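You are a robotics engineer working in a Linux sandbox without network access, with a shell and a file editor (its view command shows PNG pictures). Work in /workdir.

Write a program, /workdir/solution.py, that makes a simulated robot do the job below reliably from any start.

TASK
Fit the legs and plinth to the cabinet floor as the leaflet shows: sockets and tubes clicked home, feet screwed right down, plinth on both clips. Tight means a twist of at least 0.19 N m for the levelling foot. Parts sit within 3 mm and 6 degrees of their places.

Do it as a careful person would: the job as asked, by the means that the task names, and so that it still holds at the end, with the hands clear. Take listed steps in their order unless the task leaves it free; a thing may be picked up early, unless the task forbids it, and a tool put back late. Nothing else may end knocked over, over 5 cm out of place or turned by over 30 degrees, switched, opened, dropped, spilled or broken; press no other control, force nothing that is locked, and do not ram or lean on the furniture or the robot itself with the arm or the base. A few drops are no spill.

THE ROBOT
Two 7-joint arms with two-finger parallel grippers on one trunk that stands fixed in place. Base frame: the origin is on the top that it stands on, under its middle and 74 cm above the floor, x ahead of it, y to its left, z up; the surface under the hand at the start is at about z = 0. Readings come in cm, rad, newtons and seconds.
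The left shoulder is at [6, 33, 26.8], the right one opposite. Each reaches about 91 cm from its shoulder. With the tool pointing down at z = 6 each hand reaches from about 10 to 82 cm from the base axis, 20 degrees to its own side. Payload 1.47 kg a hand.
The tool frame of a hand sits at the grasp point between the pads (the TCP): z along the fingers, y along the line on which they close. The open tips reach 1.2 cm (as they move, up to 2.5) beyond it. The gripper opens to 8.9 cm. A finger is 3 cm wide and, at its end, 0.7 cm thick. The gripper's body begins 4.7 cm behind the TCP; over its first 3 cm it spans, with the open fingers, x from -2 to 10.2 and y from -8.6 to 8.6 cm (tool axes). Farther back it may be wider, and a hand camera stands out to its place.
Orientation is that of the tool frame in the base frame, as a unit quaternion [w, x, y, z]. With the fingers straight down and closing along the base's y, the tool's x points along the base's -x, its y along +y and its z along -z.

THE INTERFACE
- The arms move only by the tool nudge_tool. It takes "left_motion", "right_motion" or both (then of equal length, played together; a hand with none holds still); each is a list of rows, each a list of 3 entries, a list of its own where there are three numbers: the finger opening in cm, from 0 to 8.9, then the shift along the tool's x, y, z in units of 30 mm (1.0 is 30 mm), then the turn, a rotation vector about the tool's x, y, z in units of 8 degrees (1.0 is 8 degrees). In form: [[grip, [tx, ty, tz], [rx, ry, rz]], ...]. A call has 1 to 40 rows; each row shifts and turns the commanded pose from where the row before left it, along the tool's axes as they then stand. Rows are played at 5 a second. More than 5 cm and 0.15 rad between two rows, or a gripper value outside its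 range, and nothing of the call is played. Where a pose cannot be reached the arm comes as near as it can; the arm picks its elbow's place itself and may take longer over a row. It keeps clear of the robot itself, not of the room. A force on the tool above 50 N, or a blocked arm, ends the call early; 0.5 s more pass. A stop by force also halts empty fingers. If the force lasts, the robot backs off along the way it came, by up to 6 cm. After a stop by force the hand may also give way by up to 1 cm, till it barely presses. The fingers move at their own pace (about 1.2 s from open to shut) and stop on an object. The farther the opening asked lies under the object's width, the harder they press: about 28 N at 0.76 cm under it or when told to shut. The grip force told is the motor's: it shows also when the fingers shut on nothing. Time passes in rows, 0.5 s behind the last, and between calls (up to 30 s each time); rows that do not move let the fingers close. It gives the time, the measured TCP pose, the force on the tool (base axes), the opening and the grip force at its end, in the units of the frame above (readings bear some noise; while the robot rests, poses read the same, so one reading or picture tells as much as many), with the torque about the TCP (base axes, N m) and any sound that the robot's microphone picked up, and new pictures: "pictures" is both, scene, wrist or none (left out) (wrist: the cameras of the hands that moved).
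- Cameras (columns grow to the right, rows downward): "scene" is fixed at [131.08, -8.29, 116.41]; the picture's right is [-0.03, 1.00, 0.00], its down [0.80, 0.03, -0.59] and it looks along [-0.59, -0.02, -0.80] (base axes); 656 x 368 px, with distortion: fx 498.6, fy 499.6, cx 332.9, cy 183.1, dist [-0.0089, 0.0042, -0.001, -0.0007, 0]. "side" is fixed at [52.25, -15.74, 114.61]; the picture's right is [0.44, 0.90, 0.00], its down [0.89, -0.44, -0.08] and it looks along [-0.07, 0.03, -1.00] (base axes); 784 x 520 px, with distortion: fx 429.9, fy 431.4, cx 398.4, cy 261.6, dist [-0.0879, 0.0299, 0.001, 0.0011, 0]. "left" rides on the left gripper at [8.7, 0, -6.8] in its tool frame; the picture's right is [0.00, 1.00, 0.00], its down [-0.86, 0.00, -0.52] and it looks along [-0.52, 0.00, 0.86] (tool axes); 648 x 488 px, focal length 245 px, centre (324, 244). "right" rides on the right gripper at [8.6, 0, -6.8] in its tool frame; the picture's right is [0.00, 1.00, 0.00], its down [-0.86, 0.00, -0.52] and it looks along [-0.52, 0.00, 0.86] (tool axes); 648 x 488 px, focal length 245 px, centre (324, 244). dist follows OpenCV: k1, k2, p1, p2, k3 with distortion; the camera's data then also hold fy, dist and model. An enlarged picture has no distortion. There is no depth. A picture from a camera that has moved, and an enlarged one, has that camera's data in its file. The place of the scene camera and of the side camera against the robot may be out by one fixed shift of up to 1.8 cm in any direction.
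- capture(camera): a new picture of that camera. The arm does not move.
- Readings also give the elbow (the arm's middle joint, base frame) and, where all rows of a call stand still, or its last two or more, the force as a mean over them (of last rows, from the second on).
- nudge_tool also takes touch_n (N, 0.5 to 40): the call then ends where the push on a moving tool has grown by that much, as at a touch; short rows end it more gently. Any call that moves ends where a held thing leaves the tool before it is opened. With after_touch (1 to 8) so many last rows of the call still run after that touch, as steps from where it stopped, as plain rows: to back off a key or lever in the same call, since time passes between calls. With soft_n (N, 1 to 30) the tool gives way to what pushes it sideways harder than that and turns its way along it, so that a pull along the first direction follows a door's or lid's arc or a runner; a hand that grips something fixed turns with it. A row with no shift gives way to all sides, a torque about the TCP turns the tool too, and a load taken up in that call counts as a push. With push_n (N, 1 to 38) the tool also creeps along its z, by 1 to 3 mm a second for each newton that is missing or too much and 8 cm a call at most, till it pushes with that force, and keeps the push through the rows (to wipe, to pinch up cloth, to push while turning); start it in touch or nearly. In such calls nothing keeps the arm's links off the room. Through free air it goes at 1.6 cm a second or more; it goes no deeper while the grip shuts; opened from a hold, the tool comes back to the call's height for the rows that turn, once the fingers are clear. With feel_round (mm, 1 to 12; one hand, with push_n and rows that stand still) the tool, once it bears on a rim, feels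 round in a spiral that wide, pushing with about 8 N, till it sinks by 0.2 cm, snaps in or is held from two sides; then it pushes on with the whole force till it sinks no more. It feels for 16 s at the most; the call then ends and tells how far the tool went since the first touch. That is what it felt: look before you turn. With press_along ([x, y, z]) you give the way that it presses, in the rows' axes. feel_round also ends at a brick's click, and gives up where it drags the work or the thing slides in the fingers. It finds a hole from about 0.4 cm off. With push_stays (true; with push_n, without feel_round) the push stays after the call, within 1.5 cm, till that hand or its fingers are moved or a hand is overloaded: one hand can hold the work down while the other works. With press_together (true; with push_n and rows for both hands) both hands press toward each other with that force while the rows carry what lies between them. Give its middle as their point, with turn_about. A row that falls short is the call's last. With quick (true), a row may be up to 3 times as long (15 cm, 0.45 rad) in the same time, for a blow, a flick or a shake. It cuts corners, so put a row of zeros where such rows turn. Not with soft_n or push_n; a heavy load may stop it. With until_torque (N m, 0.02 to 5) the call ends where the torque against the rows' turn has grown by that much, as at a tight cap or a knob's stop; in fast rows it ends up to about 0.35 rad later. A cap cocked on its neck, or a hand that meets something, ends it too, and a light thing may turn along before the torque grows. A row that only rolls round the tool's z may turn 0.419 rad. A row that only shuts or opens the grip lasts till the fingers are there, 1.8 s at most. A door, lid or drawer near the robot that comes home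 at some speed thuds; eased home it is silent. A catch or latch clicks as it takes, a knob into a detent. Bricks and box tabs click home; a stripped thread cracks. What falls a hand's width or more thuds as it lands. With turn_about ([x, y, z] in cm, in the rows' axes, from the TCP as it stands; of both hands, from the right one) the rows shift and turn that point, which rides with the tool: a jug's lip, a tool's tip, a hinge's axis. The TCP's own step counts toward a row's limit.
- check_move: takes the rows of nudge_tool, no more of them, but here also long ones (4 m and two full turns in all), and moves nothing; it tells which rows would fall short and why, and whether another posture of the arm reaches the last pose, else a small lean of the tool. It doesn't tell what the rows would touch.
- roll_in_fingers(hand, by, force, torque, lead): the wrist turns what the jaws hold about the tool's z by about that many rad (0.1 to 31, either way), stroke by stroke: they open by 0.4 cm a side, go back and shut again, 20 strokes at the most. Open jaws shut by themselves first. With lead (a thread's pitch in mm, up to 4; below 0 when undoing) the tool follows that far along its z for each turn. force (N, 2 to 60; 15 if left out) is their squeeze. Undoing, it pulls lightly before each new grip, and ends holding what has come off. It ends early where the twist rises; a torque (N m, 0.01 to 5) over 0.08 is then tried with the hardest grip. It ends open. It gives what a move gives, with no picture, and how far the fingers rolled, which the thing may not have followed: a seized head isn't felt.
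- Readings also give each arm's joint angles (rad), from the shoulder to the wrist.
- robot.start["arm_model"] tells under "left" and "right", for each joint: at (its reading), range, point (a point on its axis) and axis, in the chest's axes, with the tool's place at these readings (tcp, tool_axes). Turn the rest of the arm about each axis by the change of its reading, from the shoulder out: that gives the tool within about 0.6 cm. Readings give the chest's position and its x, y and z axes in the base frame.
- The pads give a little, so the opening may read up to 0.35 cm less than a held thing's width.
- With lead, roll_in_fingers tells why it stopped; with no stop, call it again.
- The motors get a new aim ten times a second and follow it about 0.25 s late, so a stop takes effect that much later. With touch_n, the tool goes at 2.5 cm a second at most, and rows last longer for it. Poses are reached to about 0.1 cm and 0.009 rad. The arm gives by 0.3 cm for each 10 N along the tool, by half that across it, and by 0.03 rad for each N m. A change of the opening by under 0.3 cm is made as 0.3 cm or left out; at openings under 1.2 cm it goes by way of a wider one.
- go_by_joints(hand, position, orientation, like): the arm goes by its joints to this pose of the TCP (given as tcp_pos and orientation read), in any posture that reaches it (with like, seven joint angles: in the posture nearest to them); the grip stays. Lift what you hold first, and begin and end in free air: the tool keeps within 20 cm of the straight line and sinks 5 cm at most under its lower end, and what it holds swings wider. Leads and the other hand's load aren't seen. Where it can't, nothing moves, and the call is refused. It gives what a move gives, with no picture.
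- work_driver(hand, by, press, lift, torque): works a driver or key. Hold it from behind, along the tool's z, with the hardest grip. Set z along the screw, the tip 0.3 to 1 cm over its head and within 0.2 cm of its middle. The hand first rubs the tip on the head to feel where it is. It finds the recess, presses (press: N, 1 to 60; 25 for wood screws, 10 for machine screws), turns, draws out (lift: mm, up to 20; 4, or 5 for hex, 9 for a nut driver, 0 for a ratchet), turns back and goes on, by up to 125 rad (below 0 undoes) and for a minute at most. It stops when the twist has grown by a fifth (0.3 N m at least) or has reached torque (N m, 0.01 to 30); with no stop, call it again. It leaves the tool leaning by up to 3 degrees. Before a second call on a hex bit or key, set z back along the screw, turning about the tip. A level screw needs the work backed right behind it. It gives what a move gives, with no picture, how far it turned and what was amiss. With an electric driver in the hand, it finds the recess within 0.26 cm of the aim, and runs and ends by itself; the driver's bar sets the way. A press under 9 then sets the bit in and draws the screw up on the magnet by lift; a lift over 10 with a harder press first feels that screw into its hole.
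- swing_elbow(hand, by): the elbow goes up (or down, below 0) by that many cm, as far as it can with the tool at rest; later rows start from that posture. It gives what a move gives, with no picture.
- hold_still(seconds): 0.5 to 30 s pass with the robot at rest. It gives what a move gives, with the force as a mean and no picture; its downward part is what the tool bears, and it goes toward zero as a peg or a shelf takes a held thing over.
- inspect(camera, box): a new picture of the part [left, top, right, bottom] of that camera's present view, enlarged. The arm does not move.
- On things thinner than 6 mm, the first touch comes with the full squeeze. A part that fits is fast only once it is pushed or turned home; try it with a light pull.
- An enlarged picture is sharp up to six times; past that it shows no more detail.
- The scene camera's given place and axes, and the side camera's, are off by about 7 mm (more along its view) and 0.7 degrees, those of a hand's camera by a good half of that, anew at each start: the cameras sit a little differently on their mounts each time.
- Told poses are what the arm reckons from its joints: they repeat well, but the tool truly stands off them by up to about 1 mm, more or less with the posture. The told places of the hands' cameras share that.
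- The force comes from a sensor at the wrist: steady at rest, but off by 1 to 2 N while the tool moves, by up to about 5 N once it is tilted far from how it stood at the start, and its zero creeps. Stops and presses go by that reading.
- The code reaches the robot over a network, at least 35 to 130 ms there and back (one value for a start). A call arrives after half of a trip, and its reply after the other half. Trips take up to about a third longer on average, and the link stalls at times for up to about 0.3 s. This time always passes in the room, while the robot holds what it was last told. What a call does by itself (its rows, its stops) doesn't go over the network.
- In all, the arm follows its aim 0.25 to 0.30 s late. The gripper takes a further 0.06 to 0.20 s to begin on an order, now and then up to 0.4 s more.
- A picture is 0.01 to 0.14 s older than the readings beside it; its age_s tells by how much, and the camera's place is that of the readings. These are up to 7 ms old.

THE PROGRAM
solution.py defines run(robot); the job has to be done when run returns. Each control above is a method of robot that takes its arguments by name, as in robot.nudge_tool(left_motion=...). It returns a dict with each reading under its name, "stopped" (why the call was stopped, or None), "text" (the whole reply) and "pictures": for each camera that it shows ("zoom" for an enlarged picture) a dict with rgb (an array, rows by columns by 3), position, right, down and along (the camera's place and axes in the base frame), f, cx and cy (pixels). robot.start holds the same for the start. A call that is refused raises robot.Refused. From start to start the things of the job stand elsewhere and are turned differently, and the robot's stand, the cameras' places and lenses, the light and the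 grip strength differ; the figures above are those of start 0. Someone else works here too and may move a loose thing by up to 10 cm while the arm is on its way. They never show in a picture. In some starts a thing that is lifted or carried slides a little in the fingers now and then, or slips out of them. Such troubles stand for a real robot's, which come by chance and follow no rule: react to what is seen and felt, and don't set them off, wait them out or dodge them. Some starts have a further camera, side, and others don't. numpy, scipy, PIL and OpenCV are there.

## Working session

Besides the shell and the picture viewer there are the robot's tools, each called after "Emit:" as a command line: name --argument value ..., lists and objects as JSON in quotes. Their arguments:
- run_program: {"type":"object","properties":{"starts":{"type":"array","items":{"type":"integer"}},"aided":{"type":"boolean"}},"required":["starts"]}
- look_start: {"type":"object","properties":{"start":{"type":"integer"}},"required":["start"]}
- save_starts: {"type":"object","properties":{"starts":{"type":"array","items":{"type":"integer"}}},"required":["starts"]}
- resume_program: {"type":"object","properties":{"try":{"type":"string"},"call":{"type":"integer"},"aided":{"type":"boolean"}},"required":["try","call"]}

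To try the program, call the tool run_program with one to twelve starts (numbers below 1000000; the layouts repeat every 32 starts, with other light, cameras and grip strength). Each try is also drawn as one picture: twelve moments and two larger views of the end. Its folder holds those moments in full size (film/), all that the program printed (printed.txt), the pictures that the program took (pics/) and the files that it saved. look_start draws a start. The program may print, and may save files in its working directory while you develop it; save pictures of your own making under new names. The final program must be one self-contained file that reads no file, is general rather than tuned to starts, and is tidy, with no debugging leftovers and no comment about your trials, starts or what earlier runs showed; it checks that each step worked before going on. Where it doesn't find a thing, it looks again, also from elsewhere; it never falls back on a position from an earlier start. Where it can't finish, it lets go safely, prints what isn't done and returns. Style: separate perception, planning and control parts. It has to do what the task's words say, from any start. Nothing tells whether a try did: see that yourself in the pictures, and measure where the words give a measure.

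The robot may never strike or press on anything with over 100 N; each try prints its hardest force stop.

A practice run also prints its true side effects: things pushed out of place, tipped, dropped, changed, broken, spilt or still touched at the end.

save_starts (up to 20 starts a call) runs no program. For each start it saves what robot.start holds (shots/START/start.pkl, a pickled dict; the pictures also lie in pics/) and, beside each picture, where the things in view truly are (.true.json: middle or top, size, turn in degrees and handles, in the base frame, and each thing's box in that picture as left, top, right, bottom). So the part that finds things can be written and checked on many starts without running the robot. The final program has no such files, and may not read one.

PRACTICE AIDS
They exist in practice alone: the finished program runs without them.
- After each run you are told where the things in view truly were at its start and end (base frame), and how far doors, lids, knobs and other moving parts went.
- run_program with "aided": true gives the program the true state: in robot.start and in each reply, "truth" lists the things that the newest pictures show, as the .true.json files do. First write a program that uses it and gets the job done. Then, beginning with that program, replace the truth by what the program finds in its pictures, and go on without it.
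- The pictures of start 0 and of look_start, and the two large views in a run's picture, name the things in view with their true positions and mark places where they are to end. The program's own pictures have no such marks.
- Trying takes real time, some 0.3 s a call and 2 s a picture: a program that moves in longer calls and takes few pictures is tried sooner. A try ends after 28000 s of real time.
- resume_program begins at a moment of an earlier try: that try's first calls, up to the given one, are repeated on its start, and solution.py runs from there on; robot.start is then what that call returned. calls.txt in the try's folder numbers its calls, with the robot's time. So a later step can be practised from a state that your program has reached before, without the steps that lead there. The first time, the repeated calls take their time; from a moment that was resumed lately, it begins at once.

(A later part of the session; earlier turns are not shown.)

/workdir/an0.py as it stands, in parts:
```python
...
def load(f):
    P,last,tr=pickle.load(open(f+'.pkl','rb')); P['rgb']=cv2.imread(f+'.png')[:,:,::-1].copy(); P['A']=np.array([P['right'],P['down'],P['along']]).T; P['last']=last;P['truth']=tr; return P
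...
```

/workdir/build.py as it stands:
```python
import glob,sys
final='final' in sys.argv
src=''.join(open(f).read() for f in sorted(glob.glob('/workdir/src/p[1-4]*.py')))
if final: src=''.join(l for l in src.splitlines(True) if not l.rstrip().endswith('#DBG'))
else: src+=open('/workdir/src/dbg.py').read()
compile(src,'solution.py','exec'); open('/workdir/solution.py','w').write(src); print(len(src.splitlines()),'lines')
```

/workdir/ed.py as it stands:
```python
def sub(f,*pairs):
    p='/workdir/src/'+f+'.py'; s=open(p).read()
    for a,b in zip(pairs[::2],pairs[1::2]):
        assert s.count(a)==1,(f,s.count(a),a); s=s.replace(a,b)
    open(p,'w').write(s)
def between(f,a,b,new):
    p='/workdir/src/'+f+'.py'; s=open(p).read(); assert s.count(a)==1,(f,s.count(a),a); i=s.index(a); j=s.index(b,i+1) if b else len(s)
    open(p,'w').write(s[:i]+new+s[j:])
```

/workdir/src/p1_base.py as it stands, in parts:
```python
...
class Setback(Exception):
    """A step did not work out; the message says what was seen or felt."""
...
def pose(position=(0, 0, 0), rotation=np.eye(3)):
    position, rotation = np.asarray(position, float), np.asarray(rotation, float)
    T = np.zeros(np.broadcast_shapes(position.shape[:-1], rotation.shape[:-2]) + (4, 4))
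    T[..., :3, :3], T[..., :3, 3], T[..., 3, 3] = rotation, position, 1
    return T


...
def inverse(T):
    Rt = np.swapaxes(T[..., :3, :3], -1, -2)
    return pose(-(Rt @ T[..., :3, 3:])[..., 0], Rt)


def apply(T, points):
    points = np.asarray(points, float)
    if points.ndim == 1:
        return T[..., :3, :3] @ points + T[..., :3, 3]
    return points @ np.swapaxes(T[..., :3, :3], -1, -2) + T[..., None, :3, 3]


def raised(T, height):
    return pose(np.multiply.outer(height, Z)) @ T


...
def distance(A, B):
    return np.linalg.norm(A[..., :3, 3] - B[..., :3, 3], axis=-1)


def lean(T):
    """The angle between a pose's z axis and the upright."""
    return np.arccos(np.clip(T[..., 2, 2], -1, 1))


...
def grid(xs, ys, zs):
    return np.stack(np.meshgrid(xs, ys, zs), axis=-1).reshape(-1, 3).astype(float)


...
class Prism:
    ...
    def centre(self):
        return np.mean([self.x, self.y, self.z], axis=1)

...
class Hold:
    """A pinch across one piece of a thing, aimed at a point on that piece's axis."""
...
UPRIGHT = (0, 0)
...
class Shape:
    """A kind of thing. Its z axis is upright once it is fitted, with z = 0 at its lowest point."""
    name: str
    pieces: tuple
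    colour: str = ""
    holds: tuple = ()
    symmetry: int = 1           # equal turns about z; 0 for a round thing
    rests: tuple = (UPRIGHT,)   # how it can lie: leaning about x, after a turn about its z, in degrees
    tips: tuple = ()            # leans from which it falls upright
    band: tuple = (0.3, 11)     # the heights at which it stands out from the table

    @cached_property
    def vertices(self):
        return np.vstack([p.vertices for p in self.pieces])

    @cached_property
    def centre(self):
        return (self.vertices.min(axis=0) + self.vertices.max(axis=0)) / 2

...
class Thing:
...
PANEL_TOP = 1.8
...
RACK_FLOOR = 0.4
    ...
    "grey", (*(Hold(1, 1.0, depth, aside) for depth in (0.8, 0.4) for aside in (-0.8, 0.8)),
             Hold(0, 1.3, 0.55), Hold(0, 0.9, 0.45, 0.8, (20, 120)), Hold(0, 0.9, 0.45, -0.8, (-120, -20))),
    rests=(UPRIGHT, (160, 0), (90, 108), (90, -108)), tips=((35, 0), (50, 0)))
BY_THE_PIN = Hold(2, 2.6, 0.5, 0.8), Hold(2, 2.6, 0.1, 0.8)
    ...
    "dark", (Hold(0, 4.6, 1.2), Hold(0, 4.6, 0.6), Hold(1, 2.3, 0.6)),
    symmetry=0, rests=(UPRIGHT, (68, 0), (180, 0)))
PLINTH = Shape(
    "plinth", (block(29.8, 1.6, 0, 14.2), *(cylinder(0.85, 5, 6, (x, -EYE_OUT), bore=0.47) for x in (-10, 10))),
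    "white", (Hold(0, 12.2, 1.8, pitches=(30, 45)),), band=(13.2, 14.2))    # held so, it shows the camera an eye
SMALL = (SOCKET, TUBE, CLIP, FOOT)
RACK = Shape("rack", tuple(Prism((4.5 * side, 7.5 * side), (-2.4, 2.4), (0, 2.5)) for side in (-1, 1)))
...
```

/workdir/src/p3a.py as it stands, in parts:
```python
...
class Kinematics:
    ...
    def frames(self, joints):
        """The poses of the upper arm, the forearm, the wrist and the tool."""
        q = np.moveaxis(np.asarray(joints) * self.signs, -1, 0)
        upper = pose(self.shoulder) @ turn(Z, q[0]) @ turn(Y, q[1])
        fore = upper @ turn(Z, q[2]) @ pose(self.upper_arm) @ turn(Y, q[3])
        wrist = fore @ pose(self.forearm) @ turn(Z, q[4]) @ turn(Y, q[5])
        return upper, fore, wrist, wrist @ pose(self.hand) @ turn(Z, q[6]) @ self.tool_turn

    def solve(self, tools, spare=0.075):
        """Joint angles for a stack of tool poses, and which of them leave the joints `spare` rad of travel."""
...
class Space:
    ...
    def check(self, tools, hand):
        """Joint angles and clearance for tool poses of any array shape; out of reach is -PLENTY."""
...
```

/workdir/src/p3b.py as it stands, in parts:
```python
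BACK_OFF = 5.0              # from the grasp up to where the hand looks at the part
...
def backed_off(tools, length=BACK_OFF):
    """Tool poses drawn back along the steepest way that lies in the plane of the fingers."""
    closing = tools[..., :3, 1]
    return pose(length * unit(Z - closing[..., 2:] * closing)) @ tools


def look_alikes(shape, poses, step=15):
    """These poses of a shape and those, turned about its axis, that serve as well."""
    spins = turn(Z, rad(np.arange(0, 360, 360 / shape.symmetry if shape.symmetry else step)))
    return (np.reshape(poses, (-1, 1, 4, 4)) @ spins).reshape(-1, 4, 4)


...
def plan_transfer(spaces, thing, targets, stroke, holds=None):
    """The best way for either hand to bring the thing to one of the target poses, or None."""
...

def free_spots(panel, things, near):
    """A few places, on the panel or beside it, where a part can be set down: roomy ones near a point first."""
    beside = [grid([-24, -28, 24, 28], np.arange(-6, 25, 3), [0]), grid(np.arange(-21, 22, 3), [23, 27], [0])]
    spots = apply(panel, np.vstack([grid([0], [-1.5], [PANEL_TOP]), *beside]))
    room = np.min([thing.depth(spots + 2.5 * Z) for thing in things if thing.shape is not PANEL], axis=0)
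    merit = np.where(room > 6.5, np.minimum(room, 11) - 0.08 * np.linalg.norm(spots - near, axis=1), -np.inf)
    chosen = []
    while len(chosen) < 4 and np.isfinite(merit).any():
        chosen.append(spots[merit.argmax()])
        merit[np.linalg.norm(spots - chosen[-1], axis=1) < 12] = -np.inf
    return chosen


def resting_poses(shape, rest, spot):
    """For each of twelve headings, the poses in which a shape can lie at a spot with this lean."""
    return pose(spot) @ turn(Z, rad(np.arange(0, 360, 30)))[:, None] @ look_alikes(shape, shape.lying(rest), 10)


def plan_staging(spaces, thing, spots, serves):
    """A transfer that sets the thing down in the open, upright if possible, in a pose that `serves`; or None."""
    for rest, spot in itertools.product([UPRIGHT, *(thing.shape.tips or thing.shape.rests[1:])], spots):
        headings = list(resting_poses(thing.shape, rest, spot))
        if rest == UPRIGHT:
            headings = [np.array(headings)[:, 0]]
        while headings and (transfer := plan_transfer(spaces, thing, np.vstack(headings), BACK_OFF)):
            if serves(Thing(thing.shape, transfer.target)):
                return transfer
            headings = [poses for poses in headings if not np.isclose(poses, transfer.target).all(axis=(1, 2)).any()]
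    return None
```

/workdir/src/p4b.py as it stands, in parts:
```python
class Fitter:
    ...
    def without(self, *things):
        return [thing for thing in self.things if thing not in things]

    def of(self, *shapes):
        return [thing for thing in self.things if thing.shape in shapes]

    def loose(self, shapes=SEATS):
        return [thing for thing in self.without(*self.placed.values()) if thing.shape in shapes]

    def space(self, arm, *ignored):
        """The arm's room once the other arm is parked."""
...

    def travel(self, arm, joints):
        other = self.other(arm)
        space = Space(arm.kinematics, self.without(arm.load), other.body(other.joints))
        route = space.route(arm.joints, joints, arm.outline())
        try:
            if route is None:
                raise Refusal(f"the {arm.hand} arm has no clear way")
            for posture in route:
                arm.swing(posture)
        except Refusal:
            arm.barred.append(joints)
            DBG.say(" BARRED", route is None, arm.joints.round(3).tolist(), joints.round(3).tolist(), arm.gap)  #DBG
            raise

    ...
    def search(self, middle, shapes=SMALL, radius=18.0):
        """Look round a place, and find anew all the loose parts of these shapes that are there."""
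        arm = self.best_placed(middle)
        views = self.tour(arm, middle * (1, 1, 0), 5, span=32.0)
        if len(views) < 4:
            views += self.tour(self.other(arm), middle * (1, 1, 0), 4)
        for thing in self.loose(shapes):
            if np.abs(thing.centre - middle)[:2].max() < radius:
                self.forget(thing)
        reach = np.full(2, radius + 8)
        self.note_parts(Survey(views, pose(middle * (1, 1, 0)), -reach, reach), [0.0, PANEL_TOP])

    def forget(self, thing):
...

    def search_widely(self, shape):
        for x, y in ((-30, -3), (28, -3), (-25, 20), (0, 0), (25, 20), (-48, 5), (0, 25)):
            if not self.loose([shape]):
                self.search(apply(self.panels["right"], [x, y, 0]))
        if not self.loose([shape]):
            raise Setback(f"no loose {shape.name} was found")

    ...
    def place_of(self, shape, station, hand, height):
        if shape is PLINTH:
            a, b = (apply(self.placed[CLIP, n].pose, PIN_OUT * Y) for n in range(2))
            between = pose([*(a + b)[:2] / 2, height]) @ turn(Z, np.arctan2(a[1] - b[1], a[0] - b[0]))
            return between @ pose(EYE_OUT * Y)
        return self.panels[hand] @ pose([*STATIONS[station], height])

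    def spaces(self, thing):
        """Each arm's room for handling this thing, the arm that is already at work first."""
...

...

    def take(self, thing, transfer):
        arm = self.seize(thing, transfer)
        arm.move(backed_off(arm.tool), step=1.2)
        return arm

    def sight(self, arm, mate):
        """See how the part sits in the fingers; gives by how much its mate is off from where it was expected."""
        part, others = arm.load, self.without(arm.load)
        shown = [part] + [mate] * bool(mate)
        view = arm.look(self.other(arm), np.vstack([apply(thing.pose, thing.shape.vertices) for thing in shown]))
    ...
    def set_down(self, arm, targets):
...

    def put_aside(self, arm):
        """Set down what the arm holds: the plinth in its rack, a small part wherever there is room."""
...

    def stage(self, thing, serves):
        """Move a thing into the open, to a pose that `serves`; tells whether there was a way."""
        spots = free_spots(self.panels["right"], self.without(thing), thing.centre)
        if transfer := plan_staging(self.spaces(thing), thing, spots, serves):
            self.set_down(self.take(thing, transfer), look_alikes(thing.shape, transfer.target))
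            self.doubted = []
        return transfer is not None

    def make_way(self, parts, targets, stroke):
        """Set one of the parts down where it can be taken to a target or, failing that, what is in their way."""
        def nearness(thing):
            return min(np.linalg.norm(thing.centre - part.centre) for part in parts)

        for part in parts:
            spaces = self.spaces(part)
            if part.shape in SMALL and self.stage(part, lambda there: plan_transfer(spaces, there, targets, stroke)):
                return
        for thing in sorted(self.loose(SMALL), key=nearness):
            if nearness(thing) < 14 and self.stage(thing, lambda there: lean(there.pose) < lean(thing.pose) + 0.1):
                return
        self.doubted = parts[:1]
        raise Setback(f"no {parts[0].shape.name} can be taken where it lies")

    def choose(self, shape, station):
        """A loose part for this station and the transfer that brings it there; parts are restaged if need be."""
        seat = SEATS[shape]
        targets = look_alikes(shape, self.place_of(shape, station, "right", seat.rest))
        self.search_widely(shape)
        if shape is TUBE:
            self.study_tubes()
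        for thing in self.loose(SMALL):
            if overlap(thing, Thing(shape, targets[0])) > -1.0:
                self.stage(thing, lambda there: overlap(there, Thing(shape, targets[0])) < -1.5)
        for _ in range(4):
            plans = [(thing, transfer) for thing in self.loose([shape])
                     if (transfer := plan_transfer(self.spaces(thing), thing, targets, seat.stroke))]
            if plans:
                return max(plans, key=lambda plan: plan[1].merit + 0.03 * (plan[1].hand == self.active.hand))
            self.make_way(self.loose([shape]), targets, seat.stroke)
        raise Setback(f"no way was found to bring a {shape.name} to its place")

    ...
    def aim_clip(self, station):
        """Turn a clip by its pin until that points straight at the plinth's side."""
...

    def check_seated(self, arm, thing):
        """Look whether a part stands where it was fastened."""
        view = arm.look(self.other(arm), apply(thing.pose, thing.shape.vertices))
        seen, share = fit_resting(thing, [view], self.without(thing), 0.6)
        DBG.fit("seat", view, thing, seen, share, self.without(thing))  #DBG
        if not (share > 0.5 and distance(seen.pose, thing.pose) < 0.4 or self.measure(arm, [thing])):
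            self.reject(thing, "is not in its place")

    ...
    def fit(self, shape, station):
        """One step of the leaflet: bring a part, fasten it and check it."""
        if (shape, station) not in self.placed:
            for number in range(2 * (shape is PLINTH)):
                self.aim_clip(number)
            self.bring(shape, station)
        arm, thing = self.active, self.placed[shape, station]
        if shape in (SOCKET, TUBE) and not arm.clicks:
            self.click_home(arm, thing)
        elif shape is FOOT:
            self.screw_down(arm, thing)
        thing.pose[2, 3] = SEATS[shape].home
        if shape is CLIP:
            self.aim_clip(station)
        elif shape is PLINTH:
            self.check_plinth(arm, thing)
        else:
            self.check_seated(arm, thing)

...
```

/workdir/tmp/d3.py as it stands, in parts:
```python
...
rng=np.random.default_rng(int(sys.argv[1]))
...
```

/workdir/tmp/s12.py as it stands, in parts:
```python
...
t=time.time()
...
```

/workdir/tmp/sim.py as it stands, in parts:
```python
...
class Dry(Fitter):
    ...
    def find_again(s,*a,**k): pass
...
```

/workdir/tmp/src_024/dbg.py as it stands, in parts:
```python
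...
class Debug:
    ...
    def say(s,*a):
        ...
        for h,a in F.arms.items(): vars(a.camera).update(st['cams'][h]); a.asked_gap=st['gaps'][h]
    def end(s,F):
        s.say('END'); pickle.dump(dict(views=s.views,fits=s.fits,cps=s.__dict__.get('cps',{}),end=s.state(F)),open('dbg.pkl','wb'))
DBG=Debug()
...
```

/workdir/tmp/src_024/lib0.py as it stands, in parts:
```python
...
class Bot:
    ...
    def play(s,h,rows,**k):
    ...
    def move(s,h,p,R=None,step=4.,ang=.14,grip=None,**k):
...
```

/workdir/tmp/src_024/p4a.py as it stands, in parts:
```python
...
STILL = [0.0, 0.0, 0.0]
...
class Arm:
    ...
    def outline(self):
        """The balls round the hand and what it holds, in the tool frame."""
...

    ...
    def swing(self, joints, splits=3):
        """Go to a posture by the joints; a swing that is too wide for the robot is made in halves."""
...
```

```bash
cd /workdir && python3 - <<'E'
from ed import *
between('p3b','def plan_staging',None,'''def plan_staging(spaces, thing, spots, serves):
    """A transfer that sets the thing down in the open, upright if possible, in a pose that `serves`; or None."""
    shape = thing.shape
    for rest, spot in itertools.product([UPRIGHT, *shape.rests[1:], *shape.tips], spots):
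        headings = resting_poses(shape, rest, spot + 0.8 * Z * (rest in shape.tips))
        if rest == UPRIGHT and shape.symmetry != 1:
            headings = headings[None, :, 0]
        transfer = plan_transfer(spaces, thing, np.vstack(headings), BACK_OFF)
        if transfer and not serves(Thing(shape, transfer.target)):
            headings = [poses for poses in headings if serves(Thing(shape, poses[0]))]
            transfer = headings and plan_transfer(spaces, thing, np.vstack(headings), BACK_OFF)
        if transfer:
            return transfer
    return None
''')
sub('p3b','[UPRIGHT, *shape.rests[1:], *shape.tips]','shape.rests + shape.tips','grid([-24, -28, 24, 28], np.arange(-6, 25, 3), [0])','grid([-24, -28, 24, 28, 32], np.arange(-3, 25, 3), [0])')
sub('p1_base','Hold(0, 1.3, 0.55), Hold(0, 0.9, 0.45, 0.8, (20, 120)), Hold(0, 0.9, 0.45, -0.8, (-120, -20))),','Hold(0, 1.3, 0.55), Hold(0, 0.8, 0.3, pitches=(60, 120)), Hold(0, 0.8, 0.3, pitches=(-120, -60)),\n             Hold(0, 0.9, 0.45, 0.8, (20, 120)), Hold(0, 0.9, 0.45, -0.8, (-120, -20))),',
'tips=((35, 0), (50, 0)))','tips=((35, 0), (50, 0), (45, 108), (45, -108)))',
'rests=(UPRIGHT, (68, 0), (180, 0)))','rests=(UPRIGHT, (68, 0), (180, 0)), tips=((90, 0),))',
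'# leans from which it falls upright','# leans from which it tips over to a more upright rest')
between('p4b','    def stage(self','    def choose','''    def stage(self, thing, serves):
        """Move a thing into the open, to a pose that `serves`; tells whether there was a way."""
        spots = free_spots(self.panels["right"], self.without(thing), thing.centre)
        if transfer := plan_staging(self.spaces(thing), thing, spots, serves):
            self.set_down(self.take(thing, transfer), look_alikes(thing.shape, transfer.target))
            self.doubted = []
            if thing.shape.tips and lean(transfer.target) > 0.1:
                self.find_again(thing)
        return transfer is not None

    def make_way(self, parts, targets, stroke):
        """Set one of the parts down where it can be taken to a target or, failing that, what is in their way."""
        def at_once(there):
            return plan_transfer(self.spaces(part), there, targets, stroke)

        def in_two_moves(there):
            floor = apply(there.pose, there.shape.vertices)[:, 2].min()
            return plan_staging(self.spaces(part), there, [np.r_[there.centre[:2], floor]], at_once)

        def out_of_the_way(there):
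            return lean(there.pose) < lean(thing.pose) + 0.1 and distance(there.pose, thing.pose) > 8

        def nearness(thing):
            return min(np.linalg.norm(thing.centre - part.centre) for part in parts)

        for serves, part in itertools.product((at_once, in_two_moves), parts):
            if part.shape in SMALL and self.stage(part, serves):
                return
        for thing in sorted(self.loose(SMALL), key=nearness):
            if nearness(thing) < 14 and self.stage(thing, out_of_the_way):
                return
        self.doubted = parts[:1]
        raise Setback(f"no {parts[0].shape.name} can be taken where it lies")

''')
sub('p4b','''    def search_widely(''','''    def find_again(self, thing):
        self.forget(thing)
        self.search(thing.centre)

    def search_widely(''','''                self.forget(thing)
                self.search(thing.centre)
            elif''','''                self.find_again(thing)
            elif''',
'''        arm.move(backed_off(arm.tool), step=1.2)
        return arm
''','''        arm.move(backed_off(arm.tool), step=1.2)
        goal = raised(transfer.target, BACK_OFF) @ transfer.grasp
        for joints in way_inland(self.space(arm), self.panels[arm.hand], arm.joints, goal, arm.outline()):
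            with suppress(Refusal):
                self.travel(arm, joints)
        return arm
''',
'''    def take(self, thing, transfer):
''','''    def take(self, thing, transfer):
        """Pick a thing up, and bring it away from the table's edge."""
''',
'''            for number in range(2 * (shape is PLINTH)):
                self.aim_clip(number)
''','''            if shape is PLINTH:
                self.ready_clips()
''',
'''    def check_seated(''','''    def ready_clips(self):
        """Aim both clips for the plinth; a plinth that has missed them goes back to its rack first."""
        rack = raised(self.of(RACK)[0].pose, RACK_FLOOR)
        for plinth in self.loose([PLINTH]):
            if distance(plinth.pose, self.place_of(PLINTH, 0, "right", PANEL_TOP)) < 8:
                if transfer := plan_transfer(self.spaces(plinth), plinth, rack[None], BACK_OFF):
                    self.put_aside(self.take(plinth, transfer))
        for station in range(2):
            self.aim_clip(station)

    def check_seated(''')
sub('p3b','''def free_spots(''','''def way_inland(space, panel, joints, goal, hand):
    """For a load taken near the table's front edge: a posture to pass, well over the table, if there is one."""
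    ends = np.vstack([joints, space.kinematics.solve(goal[None])[0]])
    start, end = apply(inverse(panel), space.kinematics.frames(ends)[-1][:, :3, 3])
    if start[1] > -4 or abs(end[0] - start[0]) < 12:
        return []
    spots = apply(panel, grid([0.75 * start[0] + 0.25 * end[0]], [0], max(start[2], end[2]) + np.array([0, 4])))
    turned = space.kinematics.frames(0.65 * ends[0] + 0.35 * ends[1])[-1][:3, :3]
    postures, room = space.check(pose(spots, turned), hand)
    between = np.abs(postures - ends.mean(axis=0)) < np.ptp(ends, axis=0) / 2 + 0.8
    return postures[(room > 1.2) & between.all(axis=1)][:1]


def free_spots(''')
E
(timeout 570 python3 tmp/d3.py 0 clip > tmp/a.txt 2>&1 & timeout 570 python3 tmp/d3.py 1 foot foot > tmp/b.txt 2>&1; wait); cat tmp/a.txt tmp/b.txt | grep -v "(68, 0).* 0s" | cut -c1-230
```

```text
15 (160, 0) 31,18 cR(55/55 p1 r1.00/.85) STAGE[28, 15]50 cR(0/0 p1 r1.00/.48) 2s
13 (160, 0) 27,4 cL(55/55 p1 r1.00/.46) STAGE[0, -2]50 cR(0/0 p1 r1.00/.48) 14s
4 (160, 0) 27,-9 cL(55/55 p1 r1.00/.85) STAGE[28, -3]50 cL(8/8 p1 r1.00/.92) 1s
15 (160, 0) 22,7 cR(2/2 p1 r1.00/1.50) STAGE[24, 6]160 cR(55/55 p1 r1.00/.71) STAGE[24, 6]50 cL(8/8 p1 r1.00/.92) 4s
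8 (90, 108) 40,10 cL(37/60 p0 r.20/.47) 0s
17 (90, 108) 25,-1 cR(12/12 p0 r1.00/1.50) STAGE[24, 0]90 cR(37/60 p0 r.20/.47) 1s
9 (90, 108) 36,19 cL(31/31 p0 r.88/1.35) STAGE[32, 12]90 cL(37/60 p0 r.20/.47) 2s
13 (90, 108) 18,-3 FAIL clip [29.8  4.8  1.6] 7s
9 (90, -108) 21,-12 cL(12/46 p0 r.50/1.22) STAGE[24, -3]45 cL(8/8 p1 r1.00/.92) 5s
4 (90, -108) 30,-6 cL(19/32 p0 r1.00/1.50) STAGE[32, -3]45 cR(8/8 p1 r1.00/.92) 5s
0 (90, -108) 31,-7 cR(19/32 p0 r1.00/1.50) STAGE[32, -3]45 cL(8/8 p1 r1.00/.92) 5s
0 (90, -108) 19,-4 cL(19/32 p0 r1.00/1.50) STAGE[24, -3]45 cR(8/8 p1 r1.00/.92) 5s
0 (180, 0) -22,-9 fR(60/30 p1 r1.00/1.50) STAGE[-24, -3]90 fL(31/60 p0 r1.00/1.50) 12s
17 (180, 0) 1,7 fR(53/59 p1 r.45/.34) STAGE[0, -1]68 fL(31/38 p0 r.72/1.50) 3s
8 (180, 0) -23,15 fR(52/38 p1 r1.00/1.50) STAGE[-24, 15]90 fL(53/38 p0 r1.00/1.50) 12s
0 (180, 0) -11,12 fR(53/59 p1 r.46/1.35) STAGE[-24, 12]68 fR(38/30 p0 r1.00/1.50) 1s
15 (68, 0) -5,11 fL(15/17 p1 r1.00/.99) STAGE[9, 23]68 fR(45/23 p0 r1.00/1.50) 2s
17 (180, 0) -3,18 fR(45/46 p1 r1.00/1.50) STAGE[15, 23]90 fR(48/60 p0 r.50/1.50) 13s
0 (180, 0) 0,-7 fR(52/59 p1 r.46/1.35) STAGE[24, -3]68 fL(30/38 p0 r1.00/1.50) 1s
4 (180, 0) 3,-9 fL(53/59 p1 r.46/1.35) STAGE[24, -3]68 fL(45/23 p0 r1.00/1.50) 1s
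0 (180, 0) -20,10 fR(60/30 p1 r1.00/1.50) STAGE[-24, 9]90 fR(53/38 p0 r1.00/1.50) 8s
```

```bash
cd /workdir && python3 - <<'E'
from ed import *
sub('p4b','''                arm.swing(posture)
''','''                DBG.maybe_drop(arm, posture)  #DBG
                arm.swing(posture)
''')
sub('dbg','''    def end(s,F):
        s.say('END');''','''    def maybe_drop(s,arm,q):
        p=float(open('/workdir/tmp/drop.txt').read()); rng=np.random.default_rng(int(s.t*1000))
        if not(arm.load and arm.load.shape in SMALL) or np.abs(q-arm.joints).max()<.15 or rng.random()>p: return
        arm.swing(arm.joints+rng.uniform(.15,.95)*(q-arm.joints)); s.say('SABOTAGE',arm.load.shape.name,arm.load.centre.round(1))
        arm.play([[min(arm.width+2,8.9),STILL,STILL],[min(arm.width+2,8.9),STILL,STILL],[arm.asked_gap,STILL,STILL]])
    def end(s,F):
        import resource; s.say('END',resource.getrusage(0).ru_maxrss//1000,'MB');''')
E
echo 0 > tmp/drop.txt; python3 build.py; python3 tmp/s12.py | tail -1
```

```text
1932 lines
38.09722709655762 291.524 MB []
```

Emit:
run_program --starts '[1,4,5,7,11,12,14,16,18,19]'

```text
start 1: the program ran to its end; ended at 1847 s after 1175 calls; force stops 0; side effects: none; picture: runs/025_start1/film.png
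truly, at the start (base frame, cm): plinth clip middle [33.0, 15.0, 1.9], turned 40.0 degrees; plinth clip middle [22.2, 31.1, 1.9], turned -130.0 degrees; plinth board middle [72.8, -36.7, 7.5], turned 45.0 degrees; leg socket middle [26.6, 7.9, 2.1], turned -121.0 degrees; leg tube middle [71.2, -16.6, 5.2], turned 112.0 degrees; levelling foot middle [64.0, -33.1, 2.5], turned -17.0 degrees; leg socket middle [25.7, 22.0, 2.1], turned 78.0 degrees; leg tube middle [79.1, -20.7, 1.5], turned 60.0 degrees; levelling foot middle [40.7, -32.9, 2.5], turned -19.0 degrees; leg socket middle [22.2, 0.2, 2.1], turned -97.0 degrees; leg tube middle [60.7, -19.7, 1.5], turned 21.0 degrees; levelling foot middle [51.9, -27.7, 2.5], turned -60.0 degrees; leg socket middle [15.4, 8.8, 2.1], turned 72.0 degrees; leg tube middle [69.1, -23.4, 5.2], turned 144.0 degrees; levelling foot middle [54.9, -40.9, 2.5], turned 118.0 degrees; cabinet floor panel middle [44.0, -7.6, 0.9], turned 135.0 degrees
truly, at the end (base frame, cm): plinth clip middle [45.7, -20.0, 6.9], turned 135.0 degrees; plinth clip middle [31.8, -5.7, 6.9], turned 135.0 degrees; plinth board middle [71.8, -30.6, 3.8], turned 45.0 degrees; leg socket middle [46.7, -19.0, 3.0], turned -135.0 degrees; leg tube middle [43.4, 5.8, 7.6], turned 140.0 degrees; levelling foot middle [43.4, 5.8, 13.9], turned -11.0 degrees; leg socket middle [57.4, -8.4, 3.0], turned 45.0 degrees; leg tube middle [57.4, -8.4, 7.6], turned 119.0 degrees; levelling foot middle [32.7, -4.7, 13.9], turned -14.0 degrees; leg socket middle [43.4, 5.8, 3.0], turned -135.0 degrees; leg tube middle [46.7, -19.0, 7.6], turned -121.0 degrees; levelling foot middle [57.4, -8.4, 13.9], turned -55.0 degrees; leg socket middle [32.7, -4.7, 3.0], turned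 44.0 degrees; leg tube middle [32.7, -4.7, 7.6], turned 168.0 degrees; levelling foot middle [46.7, -19.0, 13.9], turned 129.0 degrees; cabinet leaflet middle [33.0, -54.9, 13.3], turned 145.0 degrees
Trying again: the plinth has left the fingers.
Trying again: no loose plinth was found.
Trying again: no loose plinth was found.
Trying again: no loose plinth was found.
Trying again: no loose plinth was found.
Trying again: no loose plinth was found.
Trying again: no loose plinth was found.
Giving up: no loose plinth was found.
Not done: plinth 1

start 4: the program ran to its end; ended at 927 s after 566 calls; force stops 0; side effects: none; picture: runs/025_start4/film.png
truly, at the start (base frame, cm): plinth clip middle [36.5, 17.9, 1.9], turned 53.0 degrees; plinth clip middle [26.4, 24.2, 1.9], turned 19.0 degrees; plinth board middle [76.3, -33.2, 7.5], turned 45.0 degrees; leg socket middle [30.3, 10.9, 2.1], turned 37.0 degrees; leg tube middle [72.1, -6.2, 1.5], turned 50.0 degrees; levelling foot middle [63.1, -23.2, 2.5], turned 145.0 degrees; leg socket middle [10.2, 14.1, 2.1], turned -124.0 degrees; leg tube middle [84.1, -18.3, 1.5], turned 48.0 degrees; levelling foot middle [55.0, -41.1, 2.5], turned 44.0 degrees; leg socket middle [25.2, 5.8, 2.1], turned -145.0 degrees; leg tube middle [66.4, -16.3, 1.5], turned -92.0 degrees; levelling foot middle [51.6, -31.8, 2.5], turned 158.0 degrees; leg socket middle [15.9, -8.4, 2.1], turned -132.0 degrees; leg tube middle [72.3, -23.5, 1.5], turned -136.0 degrees; levelling foot middle [65.7, -34.2, 2.5], turned 113.0 degrees; cabinet floor panel middle [47.5, -4.1, 0.9], turned 135.0 degrees
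truly, at the end (base frame, cm): plinth clip middle [49.3, -16.4, 6.9], turned 133.0 degrees; plinth clip middle [35.3, -2.2, 6.9], turned 133.0 degrees; plinth board middle [39.5, -11.9, 8.9], turned 135.0 degrees; leg socket middle [61.0, -4.9, 3.0], turned 45.0 degrees; leg tube middle [46.9, 9.3, 7.6], turned 115.0 degrees; levelling foot middle [46.9, 9.3, 13.9], turned 157.0 degrees; leg socket middle [36.2, -1.2, 3.0], turned -135.0 degrees; leg tube middle [50.3, -15.4, 7.6], turned -135.0 degrees; levelling foot middle [61.0, -4.9, 13.9], turned 53.0 degrees; leg socket middle [50.3, -15.4, 3.0], turned 135.0 degrees; leg tube middle [36.2, -1.2, 7.6], turned 5.0 degrees; levelling foot middle [36.2, -1.2, 13.9], turned 165.0 degrees; leg socket middle [46.9, 9.3, 3.0], turned -135.0 degrees; leg tube middle [61.0, -4.9, 7.6], turned -111.0 degrees; levelling foot middle [50.3, -15.4, 13.9], turned 133.0 degrees; cabinet leaflet middle [34.8, -45.6, 13.3], turned 133.0 degrees

start 5: the program ran to its end; ended at 1087 s after 665 calls; force stops 0; side effects: none; picture: runs/025_start5/film.png
truly, at the start (base frame, cm): plinth clip middle [36.0, 16.1, 1.9], turned 54.0 degrees; plinth clip middle [13.7, 22.8, 1.9], turned 8.0 degrees; plinth board middle [69.3, -40.3, 7.5], turned 45.0 degrees; leg socket middle [25.7, 5.7, 2.1], turned 33.0 degrees; leg tube middle [69.6, -18.5, 5.2], turned 127.0 degrees; levelling foot middle [34.2, -32.5, 2.5], turned -72.0 degrees; leg socket middle [22.0, 12.9, 2.1], turned 120.0 degrees; leg tube middle [76.2, -24.9, 1.5], turned 57.0 degrees; levelling foot middle [50.0, -36.1, 2.5], turned -15.0 degrees; leg socket middle [12.9, -4.2, 2.1], turned -47.0 degrees; leg tube middle [59.9,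 -22.7, 1.5], turned 57.0 degrees; levelling foot middle [75.0, -44.1, 2.5], turned 112.0 degrees; leg socket middle [12.3, 6.9, 2.1], turned 149.0 degrees; leg tube middle [69.2, -29.3, 1.5], turned -106.0 degrees; levelling foot middle [51.0, -48.2, 2.5], turned 18.0 degrees; cabinet floor panel middle [40.4, -11.2, 0.9], turned 135.0 degrees
truly, at the end (base frame, cm): plinth clip middle [42.2, -23.5, 6.9], turned 134.0 degrees; plinth clip middle [28.1, -9.3, 6.9], turned 133.0 degrees; plinth board middle [32.5, -19.0, 8.9], turned 135.0 degrees; leg socket middle [43.2, -22.5, 3.0], turned -45.0 degrees; leg tube middle [29.1, -8.3, 7.6], turned 137.0 degrees; levelling foot middle [29.1, -8.3, 13.9], turned -66.0 degrees; leg socket middle [53.9, -12.0, 3.0], turned 44.0 degrees; leg tube middle [53.9, -12.0, 7.6], turned -43.0 degrees; levelling foot middle [39.8, 2.3, 13.9], turned -3.0 degrees; leg socket middle [39.8, 2.3, 3.0], turned -45.0 degrees; leg tube middle [39.8, 2.3, 7.6], turned 95.0 degrees; levelling foot middle [43.2, -22.5, 13.9], turned 117.0 degrees; leg socket middle [29.1, -8.3, 3.0], turned 134.0 degrees; leg tube middle [43.2, -22.5, 7.6], turned -33.0 degrees; levelling foot middle [53.9, -12.0, 13.9], turned 29.0 degrees; cabinet leaflet middle [38.4, -59.7, 13.3], turned 132.0 degrees
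Trying again: the plinth is not on both pins.

start 7: the program ran to its end; ended at 667 s after 430 calls; force stops 0; side effects: none; picture: runs/025_start7/film.png
truly, at the start (base frame, cm): plinth clip middle [38.2, 24.0, 1.9], turned -165.0 degrees; plinth clip middle [17.0, 36.4, 1.9], turned -147.0 degrees; plinth board middle [76.3, -33.2, 7.5], turned 45.0 degrees; leg socket middle [34.8, 16.6, 2.1], turned 136.0 degrees; leg tube middle [71.6, -7.0, 1.5], turned 54.0 degrees; levelling foot middle [61.0, -20.1, 2.5], turned -83.0 degrees; leg socket middle [25.9, 24.1, 2.1], turned 110.0 degrees; leg tube middle [73.8, -13.0, 1.5], turned -106.0 degrees; levelling foot middle [68.4, -29.5, 2.5], turned 142.0 degrees; leg socket middle [24.2, 3.5, 2.1], turned -74.0 degrees; leg tube middle [65.8, -14.9, 5.2], turned 131.0 degrees; levelling foot middle [46.2, -32.5, 2.5], turned -84.0 degrees; leg socket middle [11.0, 4.8, 2.1], turned 122.0 degrees; leg tube middle [74.9, -23.2, 1.5], turned 176.0 degrees; levelling foot middle [59.2, -39.8, 2.5], turned 60.0 degrees; cabinet floor panel middle [47.5, -4.1, 0.9], turned 135.0 degrees
truly, at the end (base frame, cm): plinth clip middle [49.5, -16.4, 6.9], turned 134.0 degrees; plinth clip middle [17.0, 36.4, 1.9], turned -147.0 degrees; plinth board middle [76.3, -33.2, 7.5], turned 45.0 degrees; leg socket middle [61.1, -4.8, 3.0], turned 135.0 degrees; leg tube middle [46.9, 9.3, 7.6], turned -49.0 degrees; levelling foot middle [61.0, -20.1, 2.5], turned -83.0 degrees; leg socket middle [46.9, 9.3, 3.0], turned 135.0 degrees; leg tube middle [61.1, -4.8, 7.6], turned -140.0 degrees; levelling foot middle [68.4, -29.5, 2.5], turned 142.0 degrees; leg socket middle [50.4, -15.4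, 3.0], turned -135.0 degrees; leg tube middle [36.3, -1.3, 7.6], turned 135.0 degrees; levelling foot middle [46.2, -32.5, 2.5], turned -84.0 degrees; leg socket middle [36.3, -1.3, 3.0], turned 135.0 degrees; leg tube middle [50.4, -15.4, 7.6], turned 156.0 degrees; levelling foot middle [59.2, -39.8, 2.5], turned 60.0 degrees; cabinet leaflet middle [40.0, -51.9, 13.3], turned 138.0 degrees
Trying again: a socket is not where it was.
Trying again: the tube has left the fingers.
Trying again: the left arm stopped on its way (stopped (left hand): the held thing left the tool; the commanded pose is now the measured one).
Trying again: the robot refused go_by_joints: it found no way there; nothing moved.
Trying again: the robot refused go_by_joints: it found no way there; nothing moved.
Trying again: the robot refused go_by_joints: it found no way there; nothing moved.
Trying again: the robot refused go_by_joints: it found no way there; nothing moved.
Trying again: the robot refused go_by_joints: it found no way there; nothing moved.
Trying again: the robot refused go_by_joints: it found no way there; nothing moved.
Trying again: the robot refused go_by_joints: it found no way there; nothing moved.
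Giving up: the robot refused go_by_joints: it found no way there; nothing moved.
Not done: clip 1, foot 1, foot 2, foot 3, foot 4, plinth 1

start 11: the program ran to its end; ended at 1922 s after 1262 calls; force stops 0; side effects: none; picture: runs/025_start11/film.png
truly, at the start (base frame, cm): plinth clip middle [40.5, 26.8, 1.9], turned 25.0 degrees; plinth clip middle [23.6, 34.0, 1.9], turned 169.0 degrees; plinth board middle [76.3, -33.2, 7.5], turned 45.0 degrees; leg socket middle [35.7, 12.5, 2.1], turned -154.0 degrees; leg tube middle [72.5, -5.3, 1.5], turned 115.0 degrees; levelling foot middle [58.1, -41.0, 2.5], turned -155.0 degrees; leg socket middle [24.1, 22.0, 2.1], turned -138.0 degrees; leg tube middle [74.5, -12.5, 1.5], turned -175.0 degrees; levelling foot middle [64.6, -30.4, 2.5], turned -124.0 degrees; leg socket middle [23.1, 5.0, 2.1], turned -121.0 degrees; leg tube middle [64.6, -15.8, 1.5], turned -120.0 degrees; levelling foot middle [61.1, -22.5, 2.5], turned 144.0 degrees; leg socket middle [21.6, 14.4, 2.1], turned 146.0 degrees; leg tube middle [73.9, -22.5, 1.5], turned 165.0 degrees; levelling foot middle [46.9, -30.8, 2.5], turned 139.0 degrees; cabinet floor panel middle [47.5, -4.1, 0.9], turned 135.0 degrees
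truly, at the end (base frame, cm): plinth clip middle [49.2, -16.4, 6.9], turned 135.0 degrees; plinth clip middle [35.2, -2.2, 6.9], turned 135.0 degrees; plinth board middle [76.5, -33.1, 7.5], turned 45.0 degrees; leg socket middle [61.0, -4.9, 3.0], turned 134.0 degrees; leg tube middle [36.2, -1.2, 7.6], turned 91.0 degrees; levelling foot middle [50.3, -15.4, 13.9], turned -142.0 degrees; leg socket middle [36.2, -1.2, 3.0], turned -135.0 degrees; leg tube middle [61.0, -4.9, 7.6], turned -160.0 degrees; levelling foot middle [46.9, 9.3, 13.9], turned -116.0 degrees; leg socket middle [46.9, 9.3, 3.0], turned -135.0 degrees; leg tube middle [46.9, 9.3, 7.6], turned 177.0 degrees; levelling foot middle [61.0, -4.9, 13.9], turned 150.0 degrees; leg socket middle [50.3, -15.4, 3.0], turned 136.0 degrees; leg tube middle [50.3, -15.4, 7.6], turned -165.0 degrees; levelling foot middle [36.2, -1.2, 13.9], turned 156.0 degrees; cabinet leaflet middle [42.2, -47.6, 13.3], turned 135.0 degrees
Trying again: the tube has to be taken another way.
Trying again: the plinth is not on both pins.
Trying again: the plinth has left the fingers.
Trying again: no loose plinth was found.
Trying again: no loose plinth was found.
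Trying again: no loose plinth was found.
Trying again: no loose plinth was found.
Trying again: no loose plinth was found.
Giving up: no loose plinth was found.
Not done: plinth 1

start 12: the program ran to its end; ended at 979 s after 572 calls; force stops 0; side effects: none; picture: runs/025_start12/film.png
truly, at the start (base frame, cm): plinth clip middle [30.3, 14.1, 1.9], turned 71.0 degrees; plinth clip middle [12.4, 24.0, 1.9], turned -79.0 degrees; plinth board middle [69.3, -40.3, 7.5], turned 45.0 degrees; leg socket middle [24.0, 8.7, 2.1], turned 142.0 degrees; leg tube middle [62.6, -7.9, 1.5], turned -45.0 degrees; levelling foot middle [55.9, -30.9, 2.5], turned -29.0 degrees; leg socket middle [17.5, 12.6, 2.1], turned 136.0 degrees; leg tube middle [71.1, -18.5, 1.5], turned 64.0 degrees; levelling foot middle [46.5, -41.1, 2.5], turned -29.0 degrees; leg socket middle [10.0, -2.2, 2.1], turned -40.0 degrees; leg tube middle [58.3, -19.7, 5.2], turned -53.0 degrees; levelling foot middle [35.2, -31.3, 2.5], turned -140.0 degrees; leg socket middle [4.2, 9.1, 2.1], turned 139.0 degrees; leg tube middle [64.3, -24.0, 1.5], turned 52.0 degrees; levelling foot middle [62.8, -36.7, 2.5], turned 124.0 degrees; cabinet floor panel middle [40.4, -11.2, 0.9], turned 135.0 degrees
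truly, at the end (base frame, cm): plinth clip middle [42.2, -23.5, 6.9], turned 135.0 degrees; plinth clip middle [28.1, -9.3, 6.9], turned 135.0 degrees; plinth board middle [32.4, -19.1, 8.9], turned 135.0 degrees; leg socket middle [53.9, -12.0, 3.0], turned 135.0 degrees; leg tube middle [53.9, -12.0, 7.6], turned 100.0 degrees; levelling foot middle [39.8, 2.3, 13.9], turned -18.0 degrees; leg socket middle [43.2, -22.5, 3.0], turned 45.0 degrees; leg tube middle [43.2, -22.5, 7.6], turned 14.0 degrees; levelling foot middle [53.9, -12.0, 13.9], turned -12.0 degrees; leg socket middle [39.8, 2.3, 3.0], turned -135.0 degrees; leg tube middle [29.2, -8.3, 7.6], turned -44.0 degrees; levelling foot middle [29.2, -8.3, 13.9], turned -136.0 degrees; leg socket middle [29.2, -8.3, 3.0], turned 135.0 degrees; leg tube middle [39.8, 2.3, 7.6], turned -105.0 degrees; levelling foot middle [43.2, -22.5, 13.9], turned 116.0 degrees; cabinet leaflet middle [37.0, -56.2, 13.3], turned 136.0 degrees
Trying again: the robot refused go_by_joints: it found no way there; nothing moved.
Trying again: the robot refused go_by_joints: it found no way there; nothing moved.

start 14: the program ran to its end; ended at 424 s after 271 calls; force stops 0; side effects: none; picture: runs/025_start14/film.png
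truly, at the start (base frame, cm): plinth clip middle [33.6, 15.3, 1.9], turned 35.0 degrees; plinth clip middle [21.0, 27.1, 1.9], turned 172.0 degrees; plinth board middle [69.3, -40.3, 7.5], turned 45.0 degrees; leg socket middle [25.5, 7.2, 2.1], turned 139.0 degrees; leg tube middle [64.3, -14.2, 1.5], turned 42.0 degrees; levelling foot middle [26.2, -24.0, 2.5], turned 72.0 degrees; leg socket middle [18.9, 16.1, 2.1], turned 132.0 degrees; leg tube middle [73.1, -22.0, 1.5], turned -40.0 degrees; levelling foot middle [40.3, -40.7, 2.5], turned 38.0 degrees; leg socket middle [17.8, 1.4, 2.1], turned 103.0 degrees; leg tube middle [62.1, -25.5, 1.5], turned -113.0 degrees; levelling foot middle [49.5, -34.3, 2.5], turned 145.0 degrees; leg socket middle [10.2, 14.3, 2.1], turned 115.0 degrees; leg tube middle [62.2, -35.2, 1.5], turned -3.0 degrees; levelling foot middle [52.3, -44.3, 2.5], turned -175.0 degrees; cabinet floor panel middle [40.4, -11.2, 0.9], turned 135.0 degrees
truly, at the end (base frame, cm): plinth clip middle [33.6, 15.3, 1.9], turned 35.0 degrees; plinth clip middle [21.0, 27.1, 1.9], turned 172.0 degrees; plinth board middle [69.3, -40.3, 7.5], turned 45.0 degrees; leg socket middle [39.7, 2.2, 3.0], turned 135.0 degrees; leg tube middle [64.3, -14.2, 1.5], turned 42.0 degrees; levelling foot middle [26.2, -24.0, 2.5], turned 72.0 degrees; leg socket middle [53.8, -12.0, 3.0], turned 45.0 degrees; leg tube middle [39.7, 2.2, 7.6], turned -10.0 degrees; levelling foot middle [40.3, -40.7, 2.5], turned 38.0 degrees; leg socket middle [43.2, -22.6, 3.0], turned 45.0 degrees; leg tube middle [29.1, -8.4, 7.6], turned -48.0 degrees; levelling foot middle [49.5, -34.3, 2.5], turned 145.0 degrees; leg socket middle [29.1, -8.4, 3.0], turned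 45.0 degrees; leg tube middle [43.2, -22.5, 7.7], turned -11.0 degrees; levelling foot middle [52.3, -44.3, 2.5], turned -175.0 degrees; cabinet leaflet middle [29.0, -57.0, 13.3], turned 124.0 degrees
Trying again: the tube has to be taken another way.
Trying again: a tube is not where it was.
Trying again: there is no room for the hand.
Trying again: there is no room for the hand.
Trying again: there is no room for the hand.
Trying again: there is no room for the hand.
Trying again: there is no room for the hand.
Giving up: there is no room for the hand.
Not done: tube 2, tube 4, clip 1, clip 2, foot 1, foot 2, foot 3, foot 4, plinth 1

start 16: the program ran to its end; ended at 1966 s after 1193 calls; force stops 1, the hardest at 50 N; side effects: none; picture: runs/025_start16/film.png
truly, at the start (base frame, cm): plinth clip middle [33.0, 28.3, 1.9], turned 7.0 degrees; plinth clip middle [21.5, 33.0, 1.9], turned -69.0 degrees; plinth board middle [69.3, -33.2, 7.5], turned 45.0 degrees; leg socket middle [24.4, 18.9, 2.1], turned -125.0 degrees; leg tube middle [68.2, -9.5, 1.5], turned 146.0 degrees; levelling foot middle [53.3, -22.1, 2.5], turned 133.0 degrees; leg socket middle [8.4, 21.2, 2.1], turned -76.0 degrees; leg tube middle [75.5, -19.0, 1.5], turned 169.0 degrees; levelling foot middle [58.9, -28.5, 2.5], turned -133.0 degrees; leg socket middle [19.6, 9.1, 2.1], turned 73.0 degrees; leg tube middle [58.0, -14.4, 1.5], turned 31.0 degrees; levelling foot middle [39.7, -30.8, 2.5], turned -56.0 degrees; leg socket middle [8.9, 8.3, 2.1], turned -29.0 degrees; leg tube middle [69.4, -23.5, 1.5], turned 9.0 degrees; levelling foot middle [46.0, -36.3, 2.5], turned 45.0 degrees; cabinet floor panel middle [40.4, -4.1, 0.9], turned 135.0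 degrees
truly, at the end (base frame, cm): plinth clip middle [42.2, -16.5, 6.9], turned 136.0 degrees; plinth clip middle [28.1, -2.2, 6.9], turned 136.0 degrees; plinth board middle [67.9, -34.5, 7.5], turned 45.0 degrees; leg socket middle [53.9, -4.9, 3.0], turned -135.0 degrees; leg tube middle [43.2, -15.4, 7.6], turned -31.0 degrees; levelling foot middle [29.2, -1.2, 13.9], turned 146.0 degrees; leg socket middle [29.2, -1.2, 3.0], turned -45.0 degrees; leg tube middle [53.9, -4.9, 7.6], turned 105.0 degrees; levelling foot middle [39.8, 9.3, 13.9], turned -124.0 degrees; leg socket middle [43.2, -15.4, 3.0], turned 45.0 degrees; leg tube middle [39.8, 9.3, 7.6], turned -165.0 degrees; levelling foot middle [43.2, -15.4, 13.9], turned -50.0 degrees; leg socket middle [39.8, 9.3, 3.0], turned 45.0 degrees; leg tube middle [29.2, -1.2, 7.6], turned -9.0 degrees; levelling foot middle [53.9, -4.9, 13.9], turned 52.0 degrees; cabinet leaflet middle [32.5, -51.8, 13.3], turned 128.0 degrees
Trying again: the plinth is not on both pins.
Trying again: the plinth is not on both pins.
Trying again: a plinth is not where it was.
Trying again: no loose plinth was found.
Trying again: no loose plinth was found.
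Trying again: no loose plinth was found.
Trying again: no loose plinth was found.
Giving up: no loose plinth was found.
Not done: plinth 1

start 18: the program ran to its end; ended at 1074 s after 595 calls; force stops 0; side effects: none; picture: runs/025_start18/film.png
truly, at the start (base frame, cm): plinth clip middle [39.0, 20.4, 1.9], turned -157.0 degrees; plinth clip middle [30.5, 29.8, 1.9], turned 172.0 degrees; plinth board middle [76.3, -33.2, 7.5], turned 45.0 degrees; leg socket middle [25.8, 10.1, 2.1], turned 154.0 degrees; leg tube middle [73.1, -8.1, 1.5], turned 52.0 degrees; levelling foot middle [63.0, -19.9, 2.5], turned 138.0 degrees; leg socket middle [30.1, 17.4, 2.1], turned 121.0 degrees; leg tube middle [79.6, -16.0, 1.5], turned -45.0 degrees; levelling foot middle [65.7, -32.1, 2.5], turned 102.0 degrees; leg socket middle [14.7, -0.2, 2.1], turned 153.0 degrees; leg tube middle [66.7, -14.5, 5.2], turned 141.0 degrees; levelling foot middle [43.0, -27.8, 2.5], turned 132.0 degrees; leg socket middle [17.1, 23.8, 2.1], turned 32.0 degrees; leg tube middle [74.3, -22.1, 5.2], turned 119.0 degrees; levelling foot middle [52.9, -33.3, 2.5], turned -148.0 degrees; cabinet floor panel middle [47.5, -4.1, 0.9], turned 135.0 degrees
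truly, at the end (base frame, cm): plinth clip middle [35.2, -2.2, 6.9], turned 132.0 degrees; plinth clip middle [49.2, -16.4, 6.9], turned 131.0 degrees; plinth board middle [39.4, -11.9, 8.9], turned 135.0 degrees; leg socket middle [50.3, -15.4, 3.0], turned 135.0 degrees; leg tube middle [60.9, -4.9, 7.6], turned 104.0 degrees; levelling foot middle [46.9, 9.3, 13.9], turned 134.0 degrees; leg socket middle [60.9, -4.9, 3.0], turned 45.0 degrees; leg tube middle [50.3, -15.4, 7.6], turned 10.0 degrees; levelling foot middle [50.3, -15.4, 13.9], turned 105.0 degrees; leg socket middle [46.9, 9.3, 3.0], turned 135.0 degrees; leg tube middle [36.2, -1.2, 7.6], turned 166.0 degrees; levelling foot middle [60.9, -4.9, 13.9], turned 139.0 degrees; leg socket middle [36.2, -1.2, 3.0], turned 45.0 degrees; leg tube middle [46.9, 9.3, 7.6], turned 134.0 degrees; levelling foot middle [36.2, -1.2, 13.9], turned -136.0 degrees; cabinet leaflet middle [34.3, -44.9, 13.3], turned 126.0 degrees
Trying again: the tube cannot be brought to its place as it is held.
Trying again: a clip is not where it was.

start 19: the program ran to its end; ended at 1003 s after 586 calls; force stops 0; side effects: none; picture: runs/025_start19/film.png
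truly, at the start (base frame, cm): plinth clip middle [31.6, 13.0, 1.9], turned -91.0 degrees; plinth clip middle [12.4, 23.6, 1.9], turned 135.0 degrees; plinth board middle [69.3, -40.3, 7.5], turned 45.0 degrees; leg socket middle [23.1, 8.8, 2.1], turned -69.0 degrees; leg tube middle [64.5, -17.0, 1.5], turned 19.0 degrees; levelling foot middle [58.9, -36.2, 2.5], turned 99.0 degrees; leg socket middle [15.0, 14.9, 2.1], turned -180.0 degrees; leg tube middle [74.8, -23.4, 1.5], turned 58.0 degrees; levelling foot middle [31.7, -32.9, 2.5], turned -109.0 degrees; leg socket middle [15.9, -4.5, 2.1], turned -68.0 degrees; leg tube middle [56.4, -25.5, 1.5], turned -152.0 degrees; levelling foot middle [68.3, -54.2, 2.5], turned 15.0 degrees; leg socket middle [8.3, 9.4, 2.1], turned 87.0 degrees; leg tube middle [64.6, -23.9, 1.5], turned -132.0 degrees; levelling foot middle [49.0, -40.0, 2.5], turned -98.0 degrees; cabinet floor panel middle [40.4, -11.2, 0.9], turned 135.0 degrees
truly, at the end (base frame, cm): plinth clip middle [42.2, -23.5, 6.9], turned 135.0 degrees; plinth clip middle [28.2, -9.2, 6.9], turned 136.0 degrees; plinth board middle [32.5, -19.1, 8.9], turned 134.0 degrees; leg socket middle [53.9, -12.0, 3.0], turned -135.0 degrees; leg tube middle [29.2, -8.3, 7.6], turned -15.0 degrees; levelling foot middle [39.8, 2.3, 13.9], turned 104.0 degrees; leg socket middle [39.8, 2.3, 3.0], turned 135.0 degrees; leg tube middle [53.9, -12.0, 7.6], turned -30.0 degrees; levelling foot middle [29.2, -8.3, 13.9], turned -102.0 degrees; leg socket middle [43.2, -22.5, 3.0], turned -135.0 degrees; leg tube middle [39.8, 2.3, 7.6], turned -68.0 degrees; levelling foot middle [43.2, -22.5, 13.9], turned 22.0 degrees; leg socket middle [29.2, -8.3, 3.0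], turned 135.0 degrees; leg tube middle [43.2, -22.5, 7.6], turned -85.0 degrees; levelling foot middle [53.9, -12.0, 13.9], turned -91.0 degrees; cabinet leaflet middle [27.7, -55.9, 13.3], turned 129.0 degrees
Trying again: a socket is not where it was.
Trying again: the robot refused go_by_joints: it found no way there; nothing moved.
Trying again: the robot refused go_by_joints: it found no way there; nothing moved.
Trying again: the robot refused go_by_joints: it found no way there; nothing moved.
```

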